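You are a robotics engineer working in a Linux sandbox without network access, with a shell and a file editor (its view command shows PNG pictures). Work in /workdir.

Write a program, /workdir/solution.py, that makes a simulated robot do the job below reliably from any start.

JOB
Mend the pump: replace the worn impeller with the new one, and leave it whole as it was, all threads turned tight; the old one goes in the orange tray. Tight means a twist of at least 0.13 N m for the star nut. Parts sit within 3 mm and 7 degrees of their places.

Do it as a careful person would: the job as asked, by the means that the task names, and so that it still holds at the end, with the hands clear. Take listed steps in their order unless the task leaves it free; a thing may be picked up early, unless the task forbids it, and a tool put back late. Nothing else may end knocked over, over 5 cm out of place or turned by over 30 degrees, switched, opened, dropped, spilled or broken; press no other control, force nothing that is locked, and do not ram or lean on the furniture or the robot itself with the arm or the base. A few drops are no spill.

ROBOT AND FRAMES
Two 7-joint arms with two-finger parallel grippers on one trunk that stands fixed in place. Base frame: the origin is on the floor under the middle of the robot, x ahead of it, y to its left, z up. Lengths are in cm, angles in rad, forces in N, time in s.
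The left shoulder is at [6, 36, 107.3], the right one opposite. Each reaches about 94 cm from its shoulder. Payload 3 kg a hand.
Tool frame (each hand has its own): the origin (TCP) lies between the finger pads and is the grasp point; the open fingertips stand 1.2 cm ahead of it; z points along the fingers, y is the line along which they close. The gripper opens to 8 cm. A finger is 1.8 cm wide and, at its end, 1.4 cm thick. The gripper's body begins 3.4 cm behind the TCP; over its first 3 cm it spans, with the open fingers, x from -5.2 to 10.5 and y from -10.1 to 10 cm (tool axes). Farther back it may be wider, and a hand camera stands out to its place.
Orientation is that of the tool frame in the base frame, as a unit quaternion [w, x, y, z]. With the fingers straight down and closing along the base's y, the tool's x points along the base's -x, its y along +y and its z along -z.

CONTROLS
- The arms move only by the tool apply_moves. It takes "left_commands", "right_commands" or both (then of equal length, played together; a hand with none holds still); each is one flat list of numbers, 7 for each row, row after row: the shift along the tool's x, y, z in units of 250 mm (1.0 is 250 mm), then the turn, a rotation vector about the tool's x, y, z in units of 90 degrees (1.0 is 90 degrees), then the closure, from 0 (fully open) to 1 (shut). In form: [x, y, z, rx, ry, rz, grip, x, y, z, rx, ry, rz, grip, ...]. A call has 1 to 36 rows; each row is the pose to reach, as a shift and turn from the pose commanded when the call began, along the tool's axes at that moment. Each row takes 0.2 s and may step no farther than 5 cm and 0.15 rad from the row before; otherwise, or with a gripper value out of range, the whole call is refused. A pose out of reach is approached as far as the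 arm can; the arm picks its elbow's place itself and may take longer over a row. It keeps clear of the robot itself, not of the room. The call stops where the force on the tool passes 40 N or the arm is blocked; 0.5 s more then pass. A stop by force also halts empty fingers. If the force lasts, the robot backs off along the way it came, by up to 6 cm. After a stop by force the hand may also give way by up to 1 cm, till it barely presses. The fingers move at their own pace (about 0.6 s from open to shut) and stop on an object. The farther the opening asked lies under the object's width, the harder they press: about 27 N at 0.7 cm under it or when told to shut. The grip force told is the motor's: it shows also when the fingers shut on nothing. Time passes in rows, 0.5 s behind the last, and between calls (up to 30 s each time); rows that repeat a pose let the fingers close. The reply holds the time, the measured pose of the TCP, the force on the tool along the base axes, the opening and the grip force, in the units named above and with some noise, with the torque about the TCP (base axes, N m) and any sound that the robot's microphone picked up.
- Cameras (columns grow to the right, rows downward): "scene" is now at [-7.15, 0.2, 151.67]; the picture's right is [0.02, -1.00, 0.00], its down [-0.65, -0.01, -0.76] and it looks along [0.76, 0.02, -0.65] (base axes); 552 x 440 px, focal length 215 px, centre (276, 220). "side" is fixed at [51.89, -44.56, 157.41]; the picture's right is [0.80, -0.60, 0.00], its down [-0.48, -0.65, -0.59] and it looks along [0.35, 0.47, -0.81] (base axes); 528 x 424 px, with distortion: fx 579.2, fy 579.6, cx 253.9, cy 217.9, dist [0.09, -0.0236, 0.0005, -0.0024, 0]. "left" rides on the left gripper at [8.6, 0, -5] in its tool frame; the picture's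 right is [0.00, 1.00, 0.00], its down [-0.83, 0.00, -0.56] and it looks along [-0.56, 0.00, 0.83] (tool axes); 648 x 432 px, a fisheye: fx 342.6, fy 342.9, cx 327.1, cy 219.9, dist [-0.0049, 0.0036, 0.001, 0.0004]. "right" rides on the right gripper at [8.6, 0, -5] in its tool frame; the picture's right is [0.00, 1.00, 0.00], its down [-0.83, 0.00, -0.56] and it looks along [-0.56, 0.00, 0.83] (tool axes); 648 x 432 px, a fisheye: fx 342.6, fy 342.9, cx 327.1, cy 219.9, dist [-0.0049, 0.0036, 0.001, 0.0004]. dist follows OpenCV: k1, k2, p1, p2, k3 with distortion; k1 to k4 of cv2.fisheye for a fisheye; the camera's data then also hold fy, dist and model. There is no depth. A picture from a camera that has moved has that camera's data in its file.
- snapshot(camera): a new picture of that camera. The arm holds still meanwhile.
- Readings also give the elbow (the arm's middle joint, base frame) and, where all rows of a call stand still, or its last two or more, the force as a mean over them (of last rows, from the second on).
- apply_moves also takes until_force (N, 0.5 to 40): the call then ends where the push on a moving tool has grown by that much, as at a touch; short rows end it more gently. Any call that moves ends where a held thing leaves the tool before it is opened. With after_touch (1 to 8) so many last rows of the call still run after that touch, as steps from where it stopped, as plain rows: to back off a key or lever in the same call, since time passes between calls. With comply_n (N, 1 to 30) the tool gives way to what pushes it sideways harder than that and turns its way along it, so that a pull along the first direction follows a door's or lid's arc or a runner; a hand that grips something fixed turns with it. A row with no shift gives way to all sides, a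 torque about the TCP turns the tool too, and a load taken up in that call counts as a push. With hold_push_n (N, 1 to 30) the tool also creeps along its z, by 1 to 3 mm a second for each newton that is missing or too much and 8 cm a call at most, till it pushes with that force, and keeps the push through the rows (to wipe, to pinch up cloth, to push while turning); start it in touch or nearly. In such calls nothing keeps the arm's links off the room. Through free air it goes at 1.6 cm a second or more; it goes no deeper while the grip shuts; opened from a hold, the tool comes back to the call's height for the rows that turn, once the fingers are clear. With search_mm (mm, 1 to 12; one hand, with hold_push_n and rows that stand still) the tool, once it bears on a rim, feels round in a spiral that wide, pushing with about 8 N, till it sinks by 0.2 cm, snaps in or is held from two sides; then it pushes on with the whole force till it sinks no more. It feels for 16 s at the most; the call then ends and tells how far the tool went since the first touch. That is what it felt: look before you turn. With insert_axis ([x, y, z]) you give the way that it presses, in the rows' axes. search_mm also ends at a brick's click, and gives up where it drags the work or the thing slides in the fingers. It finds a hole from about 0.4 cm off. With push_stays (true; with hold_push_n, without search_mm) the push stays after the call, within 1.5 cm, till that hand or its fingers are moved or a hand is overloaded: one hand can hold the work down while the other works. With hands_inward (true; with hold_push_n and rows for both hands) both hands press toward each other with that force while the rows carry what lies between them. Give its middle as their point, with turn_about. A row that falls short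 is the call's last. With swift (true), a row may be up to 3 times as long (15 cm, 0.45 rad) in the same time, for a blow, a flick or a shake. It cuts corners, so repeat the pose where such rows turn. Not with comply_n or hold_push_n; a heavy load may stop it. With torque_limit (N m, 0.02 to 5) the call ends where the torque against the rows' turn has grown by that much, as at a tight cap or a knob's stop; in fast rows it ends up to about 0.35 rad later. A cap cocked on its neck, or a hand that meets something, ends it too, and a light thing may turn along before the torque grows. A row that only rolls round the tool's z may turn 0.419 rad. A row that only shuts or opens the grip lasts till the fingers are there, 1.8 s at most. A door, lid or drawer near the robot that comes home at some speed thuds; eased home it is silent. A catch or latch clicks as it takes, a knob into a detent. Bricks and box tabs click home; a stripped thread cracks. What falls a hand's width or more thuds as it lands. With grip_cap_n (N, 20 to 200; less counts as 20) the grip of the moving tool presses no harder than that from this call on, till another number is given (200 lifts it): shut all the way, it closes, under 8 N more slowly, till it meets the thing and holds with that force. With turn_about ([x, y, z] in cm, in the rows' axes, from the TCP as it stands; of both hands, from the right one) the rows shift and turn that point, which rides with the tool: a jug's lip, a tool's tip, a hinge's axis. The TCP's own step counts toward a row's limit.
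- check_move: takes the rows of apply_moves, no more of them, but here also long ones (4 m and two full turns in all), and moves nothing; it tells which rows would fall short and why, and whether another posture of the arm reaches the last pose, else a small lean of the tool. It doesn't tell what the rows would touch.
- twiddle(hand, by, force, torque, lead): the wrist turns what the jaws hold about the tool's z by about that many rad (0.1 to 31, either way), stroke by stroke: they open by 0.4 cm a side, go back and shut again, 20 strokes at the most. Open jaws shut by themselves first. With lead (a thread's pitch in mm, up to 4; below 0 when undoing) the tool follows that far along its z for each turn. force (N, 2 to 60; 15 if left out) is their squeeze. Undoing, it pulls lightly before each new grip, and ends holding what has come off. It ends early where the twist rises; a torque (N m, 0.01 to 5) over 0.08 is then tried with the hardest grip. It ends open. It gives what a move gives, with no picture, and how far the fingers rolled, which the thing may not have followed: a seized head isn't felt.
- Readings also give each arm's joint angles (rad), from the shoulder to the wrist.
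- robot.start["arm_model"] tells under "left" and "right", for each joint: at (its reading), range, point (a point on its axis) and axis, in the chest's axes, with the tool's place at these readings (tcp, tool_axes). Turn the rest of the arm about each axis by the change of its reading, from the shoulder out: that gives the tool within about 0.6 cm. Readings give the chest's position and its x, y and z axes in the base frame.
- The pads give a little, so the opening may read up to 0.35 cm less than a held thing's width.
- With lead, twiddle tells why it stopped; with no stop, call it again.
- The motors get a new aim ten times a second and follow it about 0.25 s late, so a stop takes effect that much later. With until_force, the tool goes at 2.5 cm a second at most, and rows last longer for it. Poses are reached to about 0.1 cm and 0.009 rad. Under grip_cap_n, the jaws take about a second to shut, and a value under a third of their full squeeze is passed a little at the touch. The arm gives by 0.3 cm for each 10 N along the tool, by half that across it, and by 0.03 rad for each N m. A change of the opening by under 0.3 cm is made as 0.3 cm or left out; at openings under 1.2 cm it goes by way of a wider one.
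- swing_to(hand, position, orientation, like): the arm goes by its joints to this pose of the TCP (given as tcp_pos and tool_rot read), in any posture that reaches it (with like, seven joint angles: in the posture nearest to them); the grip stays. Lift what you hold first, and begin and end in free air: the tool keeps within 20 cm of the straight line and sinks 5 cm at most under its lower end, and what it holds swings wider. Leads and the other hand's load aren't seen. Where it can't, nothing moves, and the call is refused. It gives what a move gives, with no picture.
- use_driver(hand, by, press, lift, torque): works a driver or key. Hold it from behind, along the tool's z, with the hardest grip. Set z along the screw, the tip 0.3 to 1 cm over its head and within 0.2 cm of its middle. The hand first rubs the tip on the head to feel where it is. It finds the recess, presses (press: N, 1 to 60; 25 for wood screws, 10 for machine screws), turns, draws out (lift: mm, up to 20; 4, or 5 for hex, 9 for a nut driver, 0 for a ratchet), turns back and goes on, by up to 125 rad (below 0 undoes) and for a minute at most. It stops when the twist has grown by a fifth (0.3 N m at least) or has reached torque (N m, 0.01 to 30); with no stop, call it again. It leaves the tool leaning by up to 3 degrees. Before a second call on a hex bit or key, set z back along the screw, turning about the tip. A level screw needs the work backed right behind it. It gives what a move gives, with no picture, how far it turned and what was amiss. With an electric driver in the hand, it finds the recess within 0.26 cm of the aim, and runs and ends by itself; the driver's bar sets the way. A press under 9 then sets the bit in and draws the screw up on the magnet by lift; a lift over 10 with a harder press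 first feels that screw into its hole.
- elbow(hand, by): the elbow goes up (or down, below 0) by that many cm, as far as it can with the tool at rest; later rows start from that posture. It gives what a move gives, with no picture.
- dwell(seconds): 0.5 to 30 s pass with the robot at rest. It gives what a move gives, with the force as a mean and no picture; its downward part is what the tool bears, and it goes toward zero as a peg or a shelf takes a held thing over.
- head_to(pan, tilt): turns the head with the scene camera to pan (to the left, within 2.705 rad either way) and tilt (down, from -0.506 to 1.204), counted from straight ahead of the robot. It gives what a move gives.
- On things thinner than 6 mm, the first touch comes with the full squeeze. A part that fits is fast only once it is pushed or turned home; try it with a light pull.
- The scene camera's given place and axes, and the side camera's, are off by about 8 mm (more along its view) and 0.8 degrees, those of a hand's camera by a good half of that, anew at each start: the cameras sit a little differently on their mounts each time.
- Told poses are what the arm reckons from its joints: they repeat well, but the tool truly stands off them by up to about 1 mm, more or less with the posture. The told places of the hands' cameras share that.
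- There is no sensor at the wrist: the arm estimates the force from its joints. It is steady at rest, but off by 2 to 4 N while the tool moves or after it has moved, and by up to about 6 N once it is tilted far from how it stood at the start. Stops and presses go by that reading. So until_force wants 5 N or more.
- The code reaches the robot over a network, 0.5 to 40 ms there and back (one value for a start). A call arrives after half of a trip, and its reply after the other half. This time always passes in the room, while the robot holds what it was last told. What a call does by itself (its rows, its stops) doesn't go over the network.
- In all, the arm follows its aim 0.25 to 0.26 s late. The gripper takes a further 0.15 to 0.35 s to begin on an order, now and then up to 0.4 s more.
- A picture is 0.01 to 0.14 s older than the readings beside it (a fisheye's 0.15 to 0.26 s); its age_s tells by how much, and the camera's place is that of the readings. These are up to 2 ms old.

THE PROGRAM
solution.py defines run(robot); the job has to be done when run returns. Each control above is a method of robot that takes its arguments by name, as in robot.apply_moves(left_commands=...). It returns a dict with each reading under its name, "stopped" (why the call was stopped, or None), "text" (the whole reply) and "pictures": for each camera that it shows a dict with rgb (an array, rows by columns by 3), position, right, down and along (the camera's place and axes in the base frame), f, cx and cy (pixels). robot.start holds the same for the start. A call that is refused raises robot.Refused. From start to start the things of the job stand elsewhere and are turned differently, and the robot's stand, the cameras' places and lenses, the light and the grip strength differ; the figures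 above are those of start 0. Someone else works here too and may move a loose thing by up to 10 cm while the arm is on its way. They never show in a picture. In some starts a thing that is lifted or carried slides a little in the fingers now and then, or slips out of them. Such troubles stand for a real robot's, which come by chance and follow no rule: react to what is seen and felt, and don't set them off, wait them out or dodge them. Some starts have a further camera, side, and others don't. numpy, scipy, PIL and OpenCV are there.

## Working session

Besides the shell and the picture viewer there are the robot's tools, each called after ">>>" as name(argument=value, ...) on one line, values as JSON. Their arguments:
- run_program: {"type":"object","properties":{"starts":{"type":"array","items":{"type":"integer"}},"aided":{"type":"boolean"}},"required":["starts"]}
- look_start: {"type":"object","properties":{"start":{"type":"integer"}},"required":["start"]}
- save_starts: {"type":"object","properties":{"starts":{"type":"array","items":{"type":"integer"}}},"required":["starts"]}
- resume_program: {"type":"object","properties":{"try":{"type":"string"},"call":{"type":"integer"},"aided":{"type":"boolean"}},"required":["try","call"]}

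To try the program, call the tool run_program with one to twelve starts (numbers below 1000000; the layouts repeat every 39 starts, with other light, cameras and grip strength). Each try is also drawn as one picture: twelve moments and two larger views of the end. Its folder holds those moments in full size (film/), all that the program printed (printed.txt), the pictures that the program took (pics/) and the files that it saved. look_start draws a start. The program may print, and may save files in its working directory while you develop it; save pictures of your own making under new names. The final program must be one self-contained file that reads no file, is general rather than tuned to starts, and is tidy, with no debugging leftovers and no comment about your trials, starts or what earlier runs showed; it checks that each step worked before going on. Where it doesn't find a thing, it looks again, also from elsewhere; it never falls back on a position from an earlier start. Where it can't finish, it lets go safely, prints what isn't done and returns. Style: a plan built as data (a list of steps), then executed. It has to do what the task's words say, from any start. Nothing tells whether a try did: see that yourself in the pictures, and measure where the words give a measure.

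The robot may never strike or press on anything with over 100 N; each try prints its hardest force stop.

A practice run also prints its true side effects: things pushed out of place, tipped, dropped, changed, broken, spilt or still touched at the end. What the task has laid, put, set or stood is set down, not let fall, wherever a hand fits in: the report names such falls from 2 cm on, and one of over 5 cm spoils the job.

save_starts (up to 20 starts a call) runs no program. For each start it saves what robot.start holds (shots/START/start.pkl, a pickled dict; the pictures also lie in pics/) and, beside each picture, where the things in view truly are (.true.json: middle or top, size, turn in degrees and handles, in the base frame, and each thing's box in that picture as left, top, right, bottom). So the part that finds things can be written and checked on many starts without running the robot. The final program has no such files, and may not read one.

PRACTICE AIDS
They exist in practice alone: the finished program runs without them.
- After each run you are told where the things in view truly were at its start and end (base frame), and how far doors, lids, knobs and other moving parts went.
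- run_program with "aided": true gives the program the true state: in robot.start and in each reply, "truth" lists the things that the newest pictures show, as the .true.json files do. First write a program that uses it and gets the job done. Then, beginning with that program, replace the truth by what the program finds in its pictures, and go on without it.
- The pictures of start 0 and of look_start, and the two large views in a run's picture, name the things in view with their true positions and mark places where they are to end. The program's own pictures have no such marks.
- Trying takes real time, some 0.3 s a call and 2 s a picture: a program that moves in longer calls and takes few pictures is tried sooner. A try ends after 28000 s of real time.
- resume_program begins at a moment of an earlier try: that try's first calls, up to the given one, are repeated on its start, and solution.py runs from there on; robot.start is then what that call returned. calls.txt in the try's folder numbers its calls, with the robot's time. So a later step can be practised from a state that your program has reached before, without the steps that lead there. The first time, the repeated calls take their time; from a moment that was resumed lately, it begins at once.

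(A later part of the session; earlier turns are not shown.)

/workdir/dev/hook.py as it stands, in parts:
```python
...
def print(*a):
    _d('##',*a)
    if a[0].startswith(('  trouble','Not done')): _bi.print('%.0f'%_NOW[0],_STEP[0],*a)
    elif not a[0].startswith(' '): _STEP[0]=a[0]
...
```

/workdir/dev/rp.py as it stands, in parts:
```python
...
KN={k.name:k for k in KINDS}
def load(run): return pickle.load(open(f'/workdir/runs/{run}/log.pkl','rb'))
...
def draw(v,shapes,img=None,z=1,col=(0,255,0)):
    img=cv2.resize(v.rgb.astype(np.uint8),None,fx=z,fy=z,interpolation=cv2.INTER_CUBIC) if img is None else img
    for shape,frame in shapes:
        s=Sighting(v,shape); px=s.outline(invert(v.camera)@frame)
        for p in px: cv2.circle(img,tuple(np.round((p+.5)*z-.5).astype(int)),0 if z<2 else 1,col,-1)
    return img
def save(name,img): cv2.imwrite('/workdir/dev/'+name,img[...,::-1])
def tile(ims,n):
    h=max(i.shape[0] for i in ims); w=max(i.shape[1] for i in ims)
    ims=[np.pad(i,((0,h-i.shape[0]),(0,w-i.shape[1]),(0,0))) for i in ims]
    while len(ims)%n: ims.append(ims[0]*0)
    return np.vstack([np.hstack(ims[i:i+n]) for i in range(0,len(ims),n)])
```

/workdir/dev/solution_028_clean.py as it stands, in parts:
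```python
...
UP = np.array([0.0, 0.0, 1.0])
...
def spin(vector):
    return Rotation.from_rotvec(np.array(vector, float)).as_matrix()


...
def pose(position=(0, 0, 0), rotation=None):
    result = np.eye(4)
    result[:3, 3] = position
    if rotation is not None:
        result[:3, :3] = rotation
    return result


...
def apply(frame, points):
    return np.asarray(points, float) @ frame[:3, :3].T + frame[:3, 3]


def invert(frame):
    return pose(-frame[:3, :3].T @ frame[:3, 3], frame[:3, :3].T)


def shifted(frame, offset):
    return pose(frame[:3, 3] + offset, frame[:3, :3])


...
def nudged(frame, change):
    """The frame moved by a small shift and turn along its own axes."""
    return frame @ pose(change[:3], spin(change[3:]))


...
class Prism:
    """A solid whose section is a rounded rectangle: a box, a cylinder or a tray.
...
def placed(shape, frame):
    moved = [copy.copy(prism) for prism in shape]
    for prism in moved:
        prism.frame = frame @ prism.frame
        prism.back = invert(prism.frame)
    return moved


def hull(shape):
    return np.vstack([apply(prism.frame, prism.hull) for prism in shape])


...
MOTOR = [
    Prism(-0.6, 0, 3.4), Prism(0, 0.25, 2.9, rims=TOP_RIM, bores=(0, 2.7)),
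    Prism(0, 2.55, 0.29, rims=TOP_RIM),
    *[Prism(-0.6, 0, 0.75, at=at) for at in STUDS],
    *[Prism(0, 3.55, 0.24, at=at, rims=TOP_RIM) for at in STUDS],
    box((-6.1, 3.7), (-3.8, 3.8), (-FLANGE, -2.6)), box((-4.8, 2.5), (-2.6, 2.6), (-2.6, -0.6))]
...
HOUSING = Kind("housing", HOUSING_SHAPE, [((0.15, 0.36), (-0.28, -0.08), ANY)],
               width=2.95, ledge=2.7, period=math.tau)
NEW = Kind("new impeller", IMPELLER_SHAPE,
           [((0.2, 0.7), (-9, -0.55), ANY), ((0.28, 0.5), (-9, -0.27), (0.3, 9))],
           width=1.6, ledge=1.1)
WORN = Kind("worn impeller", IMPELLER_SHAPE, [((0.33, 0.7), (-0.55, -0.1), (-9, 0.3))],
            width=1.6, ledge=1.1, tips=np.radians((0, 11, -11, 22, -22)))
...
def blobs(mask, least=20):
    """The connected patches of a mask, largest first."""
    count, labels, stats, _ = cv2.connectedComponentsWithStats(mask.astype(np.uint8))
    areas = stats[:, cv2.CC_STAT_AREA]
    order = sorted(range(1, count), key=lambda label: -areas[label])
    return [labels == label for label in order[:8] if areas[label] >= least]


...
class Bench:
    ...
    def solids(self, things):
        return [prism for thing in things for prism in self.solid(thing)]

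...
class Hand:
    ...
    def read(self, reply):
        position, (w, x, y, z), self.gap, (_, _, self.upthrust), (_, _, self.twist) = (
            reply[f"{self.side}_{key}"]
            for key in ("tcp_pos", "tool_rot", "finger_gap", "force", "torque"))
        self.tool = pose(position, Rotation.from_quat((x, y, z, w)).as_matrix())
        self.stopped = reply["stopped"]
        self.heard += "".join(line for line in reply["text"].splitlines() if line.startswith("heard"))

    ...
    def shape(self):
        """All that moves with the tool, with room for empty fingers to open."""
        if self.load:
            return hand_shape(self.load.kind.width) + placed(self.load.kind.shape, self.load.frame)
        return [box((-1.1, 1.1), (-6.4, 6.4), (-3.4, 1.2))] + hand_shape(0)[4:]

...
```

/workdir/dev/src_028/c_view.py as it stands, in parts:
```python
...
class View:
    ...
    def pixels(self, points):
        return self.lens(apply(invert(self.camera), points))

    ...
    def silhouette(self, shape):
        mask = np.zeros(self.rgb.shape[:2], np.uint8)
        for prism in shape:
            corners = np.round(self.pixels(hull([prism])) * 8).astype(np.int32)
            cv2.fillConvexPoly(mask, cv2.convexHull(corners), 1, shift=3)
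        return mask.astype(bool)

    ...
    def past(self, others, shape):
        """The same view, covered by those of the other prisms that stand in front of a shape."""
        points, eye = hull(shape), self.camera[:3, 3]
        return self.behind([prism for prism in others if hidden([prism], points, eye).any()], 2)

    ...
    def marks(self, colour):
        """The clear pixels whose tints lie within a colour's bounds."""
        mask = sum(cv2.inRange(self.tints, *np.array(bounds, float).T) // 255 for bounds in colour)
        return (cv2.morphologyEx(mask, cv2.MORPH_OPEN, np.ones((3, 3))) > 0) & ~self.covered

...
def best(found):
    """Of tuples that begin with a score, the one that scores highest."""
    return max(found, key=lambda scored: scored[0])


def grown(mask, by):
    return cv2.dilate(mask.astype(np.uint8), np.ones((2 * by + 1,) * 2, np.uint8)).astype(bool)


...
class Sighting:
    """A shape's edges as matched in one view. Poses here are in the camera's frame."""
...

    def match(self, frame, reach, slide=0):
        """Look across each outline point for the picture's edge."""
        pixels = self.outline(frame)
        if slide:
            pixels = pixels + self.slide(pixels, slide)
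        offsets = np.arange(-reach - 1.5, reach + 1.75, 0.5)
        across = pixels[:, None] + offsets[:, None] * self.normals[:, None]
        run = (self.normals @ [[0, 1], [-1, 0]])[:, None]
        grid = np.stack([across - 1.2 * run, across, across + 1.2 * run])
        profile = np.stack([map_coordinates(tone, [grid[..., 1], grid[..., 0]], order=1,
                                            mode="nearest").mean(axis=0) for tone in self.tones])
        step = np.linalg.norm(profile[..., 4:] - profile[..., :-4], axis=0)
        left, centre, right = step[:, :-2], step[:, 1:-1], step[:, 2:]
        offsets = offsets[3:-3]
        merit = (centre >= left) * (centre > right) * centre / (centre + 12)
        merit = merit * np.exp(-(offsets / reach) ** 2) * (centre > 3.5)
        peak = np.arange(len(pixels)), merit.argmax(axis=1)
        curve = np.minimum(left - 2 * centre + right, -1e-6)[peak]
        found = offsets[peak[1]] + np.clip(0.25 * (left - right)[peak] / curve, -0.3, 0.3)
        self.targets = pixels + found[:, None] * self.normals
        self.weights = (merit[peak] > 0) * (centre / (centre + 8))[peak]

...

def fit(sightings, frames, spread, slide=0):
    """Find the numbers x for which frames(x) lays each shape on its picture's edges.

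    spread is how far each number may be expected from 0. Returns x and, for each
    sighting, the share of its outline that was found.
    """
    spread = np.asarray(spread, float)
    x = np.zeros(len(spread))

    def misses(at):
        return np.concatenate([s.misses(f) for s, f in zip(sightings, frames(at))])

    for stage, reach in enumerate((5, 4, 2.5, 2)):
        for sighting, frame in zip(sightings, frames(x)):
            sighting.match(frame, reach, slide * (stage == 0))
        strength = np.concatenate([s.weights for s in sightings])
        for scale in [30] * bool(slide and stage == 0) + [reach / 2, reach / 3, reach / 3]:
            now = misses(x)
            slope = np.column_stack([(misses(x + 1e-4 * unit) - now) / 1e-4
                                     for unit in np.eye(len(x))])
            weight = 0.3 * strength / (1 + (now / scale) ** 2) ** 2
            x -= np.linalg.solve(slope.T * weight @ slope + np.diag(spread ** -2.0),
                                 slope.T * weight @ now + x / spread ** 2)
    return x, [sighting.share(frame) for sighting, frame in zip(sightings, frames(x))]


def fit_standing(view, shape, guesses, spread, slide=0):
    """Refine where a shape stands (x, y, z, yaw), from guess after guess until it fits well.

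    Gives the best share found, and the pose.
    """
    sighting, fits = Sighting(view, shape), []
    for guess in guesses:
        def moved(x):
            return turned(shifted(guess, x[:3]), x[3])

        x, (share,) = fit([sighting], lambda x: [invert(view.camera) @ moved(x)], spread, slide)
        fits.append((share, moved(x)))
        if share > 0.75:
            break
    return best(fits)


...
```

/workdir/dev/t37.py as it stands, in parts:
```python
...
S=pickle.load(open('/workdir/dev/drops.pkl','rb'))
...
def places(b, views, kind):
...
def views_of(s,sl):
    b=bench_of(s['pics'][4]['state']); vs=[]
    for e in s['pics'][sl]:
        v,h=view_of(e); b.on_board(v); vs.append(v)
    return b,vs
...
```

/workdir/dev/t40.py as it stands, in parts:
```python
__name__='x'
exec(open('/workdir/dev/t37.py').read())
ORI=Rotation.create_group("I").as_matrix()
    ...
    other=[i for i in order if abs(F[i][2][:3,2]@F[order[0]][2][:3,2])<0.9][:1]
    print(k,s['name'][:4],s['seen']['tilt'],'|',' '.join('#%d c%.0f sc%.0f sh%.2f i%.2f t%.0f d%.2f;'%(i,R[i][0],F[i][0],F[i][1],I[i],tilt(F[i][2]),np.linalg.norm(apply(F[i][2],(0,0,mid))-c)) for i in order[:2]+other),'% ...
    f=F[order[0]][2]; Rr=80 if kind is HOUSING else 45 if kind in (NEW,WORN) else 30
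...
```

View /workdir/dev/v.png

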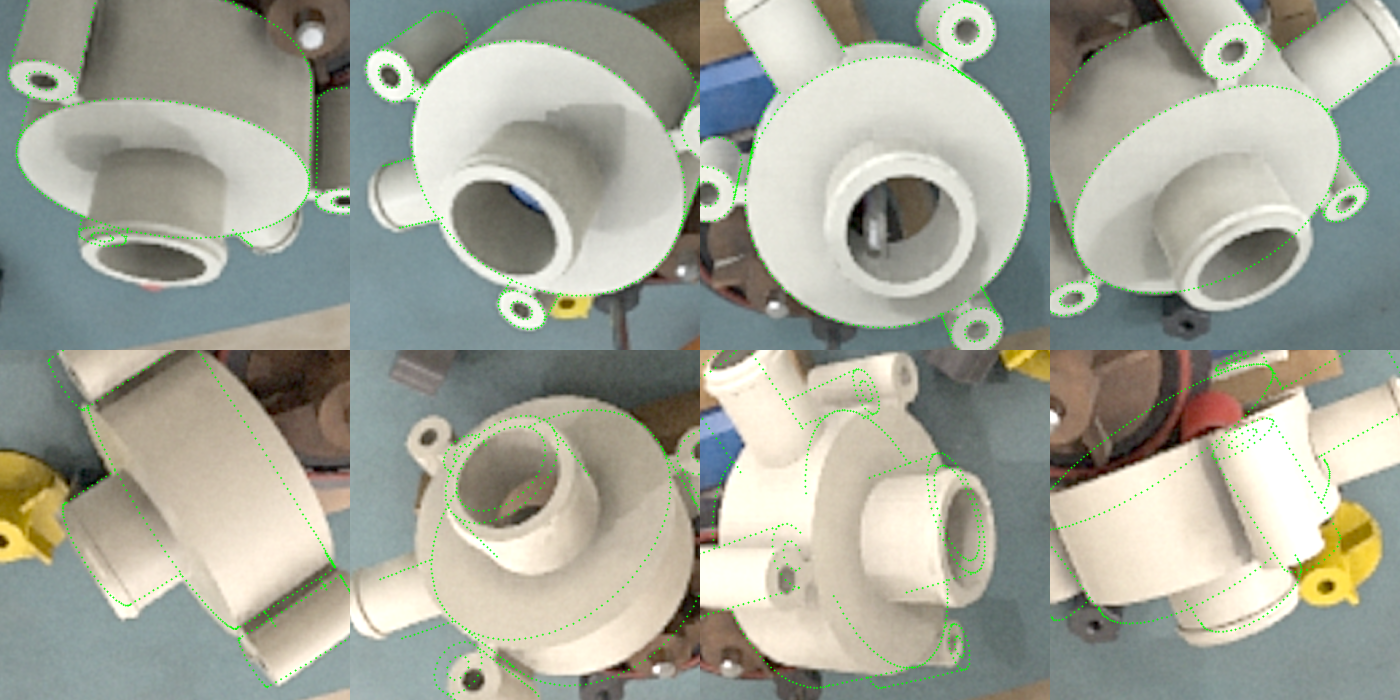

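```bash
cd /workdir; export OMP_NUM_THREADS=1 OPENBLAS_NUM_THREADS=1; python3 - <<'E'
import pickle
# add the two real samples
exec(open('/workdir/dev/rp.py').read())
L=load('028_start237')['log']
print([ (i+1,np.round(e['state']['hands'][0]['tool'][:3,3]).tolist()) for i,e in enumerate(L) if 'pic' in e and 170<i<200])
E
cat > dev/t41.py <<'E'
__name__='x'
exec(open('/workdir/dev/t37.py').read())
import inspect
_src=open('/workdir/dev/src/c_view.py').read(); _src=_src[_src.index('def fit(sightings'):_src.index('def fit_standing')]
exec(_src.replace('slide=0)','slide=0, wide=())').replace('enumerate((5, 4, 2.5, 2))','enumerate((*wide, 5, 4, 2.5, 2))'))
ORI=Rotation.create_group("I").as_matrix()
def orientations(kind):
    if kind.period: return list(ORI)
    return [spin(radians(a)*UP)@spin((0,radians(t),0)) for t,n in ((0,1),(180,1),(90,12),(45,8),(135,8)) for a in np.arange(n)*360/n]
def rough(views, kind, middle, rot):
    points = hull(kind.shape); centre = points[:,2].max()/2*UP
    points = points[::len(points) // 60 + 1] - centre
    points -= 0.1*points/np.linalg.norm(points,axis=1,keepdims=True)
    def frame(x): return nudged(pose(middle, rot), x)
    def strays(x):
        moved = apply(frame(x), points)
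        return np.concatenate([map_coordinates(gap, view.pixels(moved).T[::-1], order=1, mode="nearest") for view, gap in zip(views, GAPS)]+[x*(1,1,1,PR,PR,PR)])
    f = least_squares(strays, np.zeros(6), loss="soft_l1", f_scale=3, max_nfev=15)
    return f.cost, frame(f.x)@pose(-centre)
PR=float(os.environ.get('PR',20))
def fine(sightings, guess,wide=()):
    x,sh=fit(sightings,lambda x:[invert(s.view.camera)@shifted(nudged(guess,x[:6]),d) for s,d in zip(sightings,x[6:].reshape(-1,3))],[0.5]*3+[0.2]*3+[0.03]*3*len(sightings),wide=wide)
    n=np.array([len(s.points) for s in sightings])
    return float(((np.array(sh)-0.5)*n).sum()), float((np.array(sh)*n).sum()/max(n.sum(),20)), nudged(guess,x[:6])
def tilt(f): return math.degrees(math.acos(np.clip(f[2,2],-1,1)))
def iou(views,kind,f):
    a=u=0
    for v,m in zip(views,MARKS):
        inner=v.silhouette(placed(kind.shape,f))&~v.covered; near=grown(inner,2+int(0.25*math.sqrt(inner.sum())))&m
        a+=(inner&near).sum(); u+=(inner|near).sum()
    return a/max(u,1)
ims=[]; SZ=int(os.environ.get("SZ",160))
for k in map(int,sys.argv[2:]):
    s=S[k]; b,vs=views_of(s,slice(0,5)); kind=KN[s['name']]; c=np.array(s['seen']['centre'])
    P=places(b,vs,kind); p=min(P,key=lambda q:np.linalg.norm(q[1]-c))[1]
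    _,cv=views_of(s,slice(5,9)); t=time.time()
    others=placed(MOTOR,b.pump)+b.solids(b.things)
    ball=[Prism(-0.3,0.3,0.5,frame=pose(p))]
    cv=[v.past(others,ball) for v in cv]
    MARKS=[v.marks(kind.colour) for v in cv]
    GAPS = [cv2.distanceTransform(np.uint8(~(m | view.covered)), cv2.DIST_L2, 3) for view,m in zip(cv,MARKS)]
    R=sorted([rough(cv,kind,p,r) for r in orientations(kind)],key=lambda r:r[0]); t1=time.time()-t
    sg=[Sighting(v,kind.shape) for v in cv]
    R=R[:8 if kind.period else 30]
    F=[fine(sg,f,(12,9,7) if kind.period else ()) for _,f in R]
    f=best(F)[2]; h=kind.shape[0].ends
    F.append(fine(sg,f@pose((0,0,sum(h)),spin((math.pi,0,0))))); R.append((-1,None))
    I=[iou(cv,kind,f[2]) for f in F]; order=sorted(range(len(F)),key=lambda i:-F[i][0])
    mid=hull(kind.shape)[:,2].max()/2
    other=[i for i in order if abs(F[i][2][:3,2]@F[order[0]][2][:3,2])<0.9][:1]
    print(k,s['name'][:4],s['seen']['tilt'],'|',' '.join('#%d c%.0f sc%.0f sh%.2f i%.2f t%.0f d%.2f;'%(i,R[i][0],F[i][0],F[i][1],I[i],tilt(F[i][2]),np.linalg.norm(apply(F[i][2],(0,0,mid))-c)) for i in order[:2]+other),'%.1f %.1fs'%(t1,time.time()-t),flush=True)
    f=F[order[0]][2]; Rr=80 if kind is HOUSING else 45 if kind in (NEW,WORN) else 30
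    for v in cv:
        img=draw(v,[(kind.shape,f)],z=3); cc=np.round(v.pixels(c)*3).astype(int); img=np.pad(img,((300,300),(300,300),(0,0)))[cc[1]+300-3*Rr:cc[1]+300+3*Rr,cc[0]+300-3*Rr:cc[0]+300+3*Rr]
        ims.append(cv2.resize(np.clip(255*(img/200)**0.6,0,255).astype(np.uint8),(SZ,SZ),interpolation=cv2.INTER_AREA))
save(sys.argv[1],tile(ims,8 if SZ<200 else 4))
E
python3 dev/t41.py v.png 18 3 5 6 9 12 15 17 > /tmp/a.txt 2>&1 & python3 dev/t41.py v2.png 35 19 21 25 30 33 39 > /tmp/b.txt 2>&1; wait; cat /tmp/a.txt /tmp/b.txt
```

```text
[(175, [77.0, 11.0, 106.0]), (177, [81.0, 10.0, 89.0]), (179, [83.0, 13.0, 89.0]), (181, [82.0, 14.0, 89.0]), (185, [82.0, 11.0, 88.0]), (195, [70.0, 22.0, 80.0])]
18 hous 24 | #8 c-1 sc-252 sh0.39 i0.83 t164 d2.01; #0 c257 sc-320 sh0.37 i0.84 t17 d0.69; #4 c335 sc-404 sh0.32 i0.62 t116 d2.35; 3.4 13.2s
3 star 90 | #11 c35 sc94 sh0.77 i0.80 t92 d0.14; #30 c-1 sc86 sh0.74 i0.80 t88 d0.17; #2 c27 sc11 sh0.53 i0.80 t146 d0.17; 1.4 7.3s
5 star 180 | #30 c-1 sc-15 sh0.47 i0.77 t92 d0.12; #2 c316 sc-23 sh0.45 i0.77 t87 d0.13; #26 c371 sc-41 sh0.42 i0.75 t19 d0.10; 1.8 11.0s
6 star 90 | #5 c58 sc118 sh0.86 i0.76 t90 d0.11; #16 c84 sc118 sh0.86 i0.77 t91 d0.10; #15 c84 sc-11 sh0.47 i0.72 t45 d0.21; 1.7 9.0s
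9 star 180 | #0 c2 sc117 sh0.86 i0.89 t178 d0.06; #30 c-1 sc113 sh0.86 i0.89 t3 d0.09; #18 c27 sc8 sh0.53 i0.84 t33 d0.23; 2.3 9.5s
12 star 0 | #5 c23 sc68 sh0.67 i0.75 t178 d0.03; #30 c-1 sc68 sh0.68 i0.75 t2 d0.01; #4 c23 sc15 sh0.54 i0.73 t89 d0.05; 2.1 8.8s
15 keep 180 | #12 c27 sc130 sh0.97 i0.92 t179 d0.08; #1 c0 sc128 sh0.96 i0.92 t180 d0.09; #6 c11 sc56 sh0.72 i0.84 t91 d0.02; 1.9 8.4s
17 new  0 | #14 c133 sc235 sh0.81 i0.79 t0 d0.08; #30 c-1 sc140 sh0.74 i0.79 t179 d1.76; #7 c74 sc-32 sh0.45 i0.57 t110 d1.02; 2.3 11.8s
35 hous 65 | #8 c-1 sc730 sh0.82 i0.81 t65 d0.45; #3 c527 sc525 sh0.74 i0.71 t116 d2.06; #6 c637 sc-305 sh0.35 i0.62 t103 d1.34; 4.7 20.0s
19 star 90 | #30 c-1 sc48 sh0.69 i0.70 t93 d0.14; #16 c28 sc47 sh0.69 i0.70 t87 d0.15; #27 c44 sc4 sh0.51 i0.71 t38 d0.13; 2.3 9.6s
21 star 0 | #13 c305 sc67 sh0.65 i0.74 t177 d0.12; #30 c-1 sc67 sh0.66 i0.74 t3 d0.13; #22 c320 sc-32 sh0.42 i0.71 t74 d0.19; 1.8 10.1s
25 star 90 | #30 c-1 sc94 sh0.70 i0.69 t89 d0.19; #7 c163 sc89 sh0.69 i0.69 t92 d0.22; #15 c255 sc-4 sh0.49 i0.62 t136 d0.26; 1.9 9.3s
30 star 0 | #30 c-1 sc93 sh0.72 i0.82 t1 d0.05; #5 c21 sc92 sh0.70 i0.82 t178 d0.05; #0 c11 sc38 sh0.59 i0.80 t86 d0.04; 1.3 8.9s
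33 keep 0 | #10 c5 sc65 sh0.80 i0.74 t1 d0.10; #0 c0 sc60 sh0.72 i0.74 t179 d0.07; #3 c2 sc50 sh0.71 i0.69 t89 d0.11; 1.7 6.9s
39 star 0 | #30 c-1 sc89 sh0.78 i0.79 t1 d0.07; #20 c50 sc86 sh0.76 i0.79 t180 d0.05; #28 c56 sc10 sh0.53 i0.74 t137 d0.06; 1.8 8.5s
```

```bash
cd /workdir; python3 - <<'E'
__name__='x'
exec(open('/workdir/dev/t37.py').read())
ims=[]
for k in (18,35,5):
    s=S[k]; R=130 if k!=5 else 50; b,cv=views_of(s,slice(5,9)); kind=KN[s['name']]; p=np.array(s['seen']['centre'])
    others=placed(MOTOR,b.pump)+b.solids(b.things)
    for v in cv:
        v=v.past(others,[Prism(-0.3,0.3,0.5,frame=pose(p))])
        c=np.round(v.pixels(p)).astype(int); rgb=v.rgb.copy(); m=v.marks(kind.colour); rgb[m]=rgb[m]*0.5+(0,120,0); rgb[v.covered]=rgb[v.covered]*0.5+(120,0,0)
        img=np.pad(rgb,((R*3,R*3),(R*3,R*3),(0,0)))[c[1]+2*R:c[1]+4*R,c[0]+2*R:c[0]+4*R]
        ims.append(cv2.resize(img.astype(np.uint8),(300,300),interpolation=cv2.INTER_CUBIC))
save('v.png',tile(ims,4))
E
```

```text
(no output)
```

View /workdir/dev/v.png

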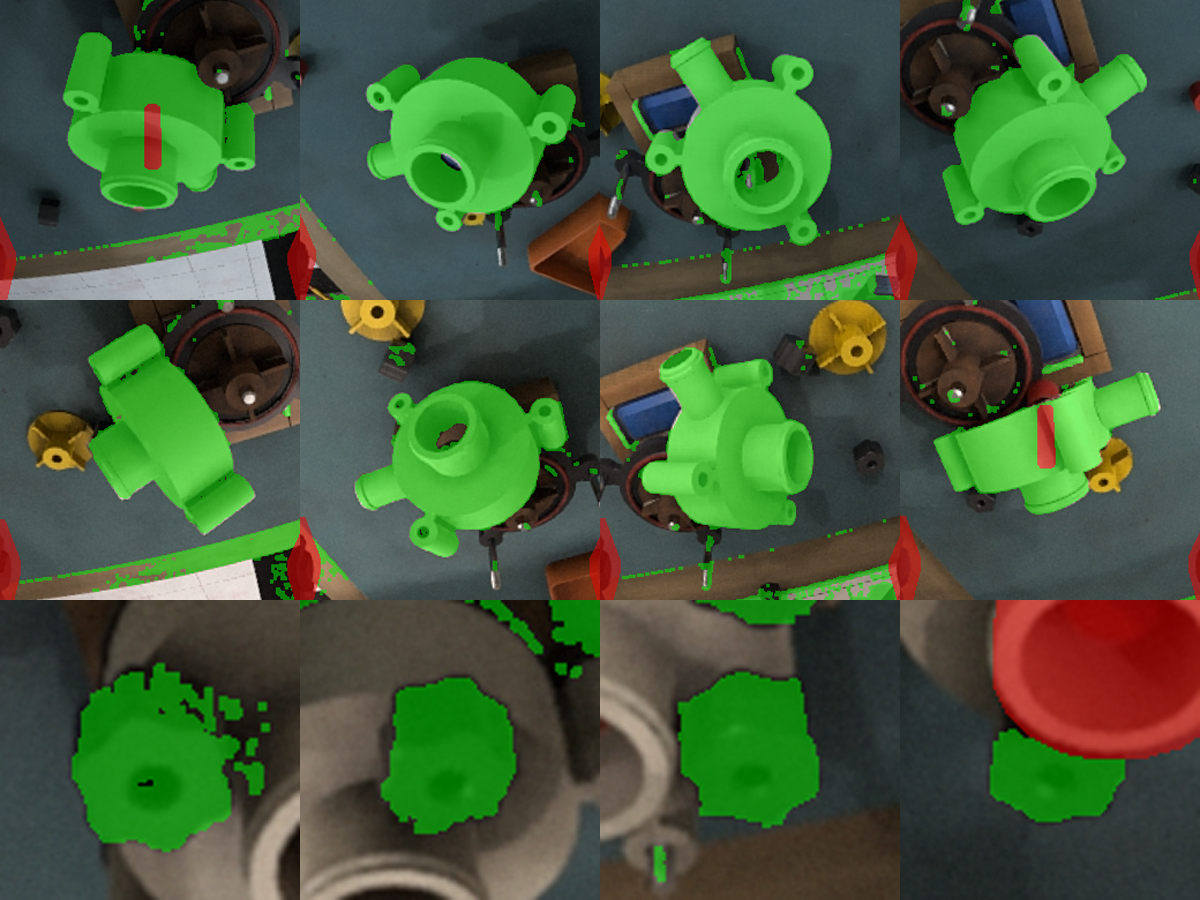

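```bash
cd /workdir; export OMP_NUM_THREADS=1 OPENBLAS_NUM_THREADS=1; cat > dev/t42.py <<'E'
__name__='x'
exec(open('/workdir/dev/t37.py').read())
ORI=Rotation.create_group("I").as_matrix()
def tilt(f): return math.degrees(math.acos(np.clip(f[2,2],-1,1)))
def rough(views, kind, middle, rot, PR, nfev, N, sh, loss):
    points = hull(kind.shape); centre = points[:,2].max()/2*UP
    points = points[::len(points) // N + 1] - centre
    points -= sh*points/np.linalg.norm(points,axis=1,keepdims=True)
    def frame(x): return nudged(pose(middle, rot), x)
    def strays(x):
        moved = apply(frame(x), points)
        return np.concatenate([map_coordinates(gap, view.pixels(moved).T[::-1], order=1, mode="nearest") for view, gap in zip(views, GAPS)]+[x*(1,1,1,PR,PR,PR)])
    f = least_squares(strays, np.zeros(6), loss=loss, f_scale=3, max_nfev=nfev, x_scale=(1,1,1,.3,.3,.3))
    return f.cost, frame(f.x)@pose(-centre), f.nfev
for k in map(int,sys.argv[1:]):
    s=S[k]; b,vs=views_of(s,slice(0,5)); kind=KN[s['name']]; c=np.array(s['seen']['centre'])
    P=places(b,vs,kind); p=min(P,key=lambda q:np.linalg.norm(q[1]-c))[1]
    _,cv=views_of(s,slice(5,9)); t=time.time()
    others=placed(MOTOR,b.pump)+b.solids(b.things)
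    cv=[v.past(others,[Prism(-0.3,0.3,0.5,frame=pose(p))]) for v in cv]
    MARKS=[v.marks(kind.colour) for v in cv]
    GAPS = [cv2.distanceTransform(np.uint8(~(m | view.covered)), cv2.DIST_L2, 3) for view,m in zip(cv,MARKS)]
    for par in ((20,15,60,.1,'soft_l1'),(20,40,60,.1,'soft_l1'),(5,40,60,.1,'soft_l1'),(20,40,150,.1,'soft_l1'),(20,40,150,.1,'linear'),(20,20,150,0,'linear')):
        t=time.time(); R=sorted([rough(cv,kind,p,r,*par) for r in ORI],key=lambda r:r[0])
        print(k,par,' '.join('c%.0f t%.0f n%d;'%(c,tilt(f),n) for c,f,n in R[:6]),'%.1f'%(time.time()-t),flush=True)
E
python3 dev/t42.py 18 > /tmp/a.txt 2>&1 & python3 dev/t42.py 35 > /tmp/b.txt 2>&1; wait; cat /tmp/a.txt /tmp/b.txt
```

```text
18 (20, 15, 60, 0.1, 'soft_l1') c34 t23 n15; c303 t79 n15; c328 t85 n15; c337 t88 n15; c341 t80 n15; c351 t80 n15; 3.4
18 (20, 40, 60, 0.1, 'soft_l1') c34 t23 n33; c294 t79 n28; c328 t85 n25; c335 t88 n27; c341 t80 n24; c351 t80 n31; 4.2
18 (5, 40, 60, 0.1, 'soft_l1') c13 t25 n32; c15 t157 n34; c228 t85 n30; c278 t98 n20; c305 t70 n40; c319 t103 n27; 4.4
18 (20, 40, 150, 0.1, 'soft_l1') c68 t24 n22; c68 t156 n26; c491 t88 n36; c578 t89 n27; c612 t91 n34; c640 t79 n29; 5.3
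18 (20, 40, 150, 0.1, 'linear') c94 t24 n40; c1246 t89 n40; c1508 t130 n40; c1611 t92 n40; c1641 t100 n40; c1682 t83 n40; 6.0
18 (20, 20, 150, 0, 'linear') c145 t24 n20; c2446 t79 n20; c3085 t74 n20; c3597 t78 n20; c3966 t86 n20; c4317 t67 n20; 5.0
35 (20, 15, 60, 0.1, 'soft_l1') c257 t76 n15; c258 t66 n15; c473 t78 n15; c538 t119 n15; c599 t100 n15; c600 t93 n15; 4.0
35 (20, 40, 60, 0.1, 'soft_l1') c257 t76 n23; c258 t66 n24; c472 t78 n26; c531 t119 n31; c540 t105 n40; c586 t93 n29; 5.4
35 (5, 40, 60, 0.1, 'soft_l1') c24 t63 n39; c223 t66 n40; c278 t77 n35; c314 t65 n28; c535 t120 n33; c631 t83 n32; 4.5
35 (20, 40, 150, 0.1, 'soft_l1') c277 t73 n32; c580 t75 n30; c623 t66 n33; c665 t118 n40; c678 t119 n32; c696 t68 n37; 6.3
35 (20, 40, 150, 0.1, 'linear') c2472 t118 n40; c3011 t134 n40; c3082 t66 n40; c3288 t80 n37; c4609 t77 n38; c5475 t119 n40; 5.7
35 (20, 20, 150, 0, 'linear') c3879 t82 n20; c5111 t59 n20; c8176 t75 n20; c8364 t94 n20; c8700 t124 n20; c8972 t118 n20; 3.8
```

```bash
cd /workdir; export OMP_NUM_THREADS=1 OPENBLAS_NUM_THREADS=1; python3 - <<'E'
s=open('dev/t42.py').read()
s=s.replace("    GAPS =","""    ball=[Prism(-1,1,1.5,frame=pose(p))]
    MARKS=[sum([bl for bl in blobs(m|v.covered,50) if (bl&v.silhouette(ball)).any()],m*0)>0 for v,m in zip(cv,MARKS)]
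    GAPS =""").replace("~(m | view.covered)","~m")
s=s[:s.index("    for par in")]+"""    for par in ((20,40,60,.1,'soft_l1'),(5,40,60,.1,'soft_l1'),(5,40,150,.1,'soft_l1'),(5,40,100,.1,'linear')):
        t=time.time(); R=sorted([rough(cv,kind,p,r,*par) for r in ORI],key=lambda r:r[0])
        print(k,par,' '.join('c%.0f t%.0f n%d;'%(c,tilt(f),n) for c,f,n in R[:8]),'%.1f'%(time.time()-t),flush=True)
"""
open('dev/t42.py','w').write(s)
E
python3 dev/t42.py 18 > /tmp/a.txt 2>&1 & python3 dev/t42.py 35 > /tmp/b.txt 2>&1; wait; cat /tmp/a.txt /tmp/b.txt
```

```text
18 (20, 40, 60, 0.1, 'soft_l1') c34 t23 n32; c40 t157 n40; c170 t46 n29; c235 t83 n26; c245 t83 n23; c342 t68 n23; c347 t97 n30; c365 t89 n32; 5.8
18 (5, 40, 60, 0.1, 'soft_l1') c9 t24 n24; c15 t157 n34; c191 t85 n32; c249 t85 n29; c264 t127 n23; c267 t85 n40; c286 t90 n25; c293 t89 n28; 4.1
18 (5, 40, 150, 0.1, 'soft_l1') c42 t24 n23; c42 t156 n21; c494 t54 n35; c512 t84 n34; c554 t131 n32; c566 t81 n37; c597 t81 n30; c603 t85 n32; 5.2
18 (5, 40, 100, 0.1, 'linear') c25 t24 n38; c33 t24 n40; c60 t157 n32; c617 t84 n40; c642 t54 n38; c873 t88 n35; c954 t82 n40; c964 t89 n37; 7.5
35 (20, 40, 60, 0.1, 'soft_l1') c45 t63 n33; c57 t63 n26; c73 t63 n26; c95 t64 n36; c95 t63 n23; c100 t63 n27; c101 t63 n28; c273 t66 n20; 6.5
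35 (5, 40, 60, 0.1, 'soft_l1') c17 t63 n40; c19 t63 n23; c24 t63 n36; c26 t63 n33; c26 t63 n29; c26 t63 n30; c230 t66 n21; c240 t65 n26; 4.2
35 (5, 40, 150, 0.1, 'soft_l1') c40 t63 n24; c42 t63 n23; c47 t63 n25; c48 t63 n21; c48 t63 n22; c49 t63 n25; c49 t63 n25; c591 t66 n23; 5.5
35 (5, 40, 100, 0.1, 'linear') c36 t63 n33; c38 t63 n40; c47 t63 n32; c50 t63 n38; c1192 t68 n38; c1204 t67 n31; c1208 t68 n40; c1272 t66 n40; 7.4
```

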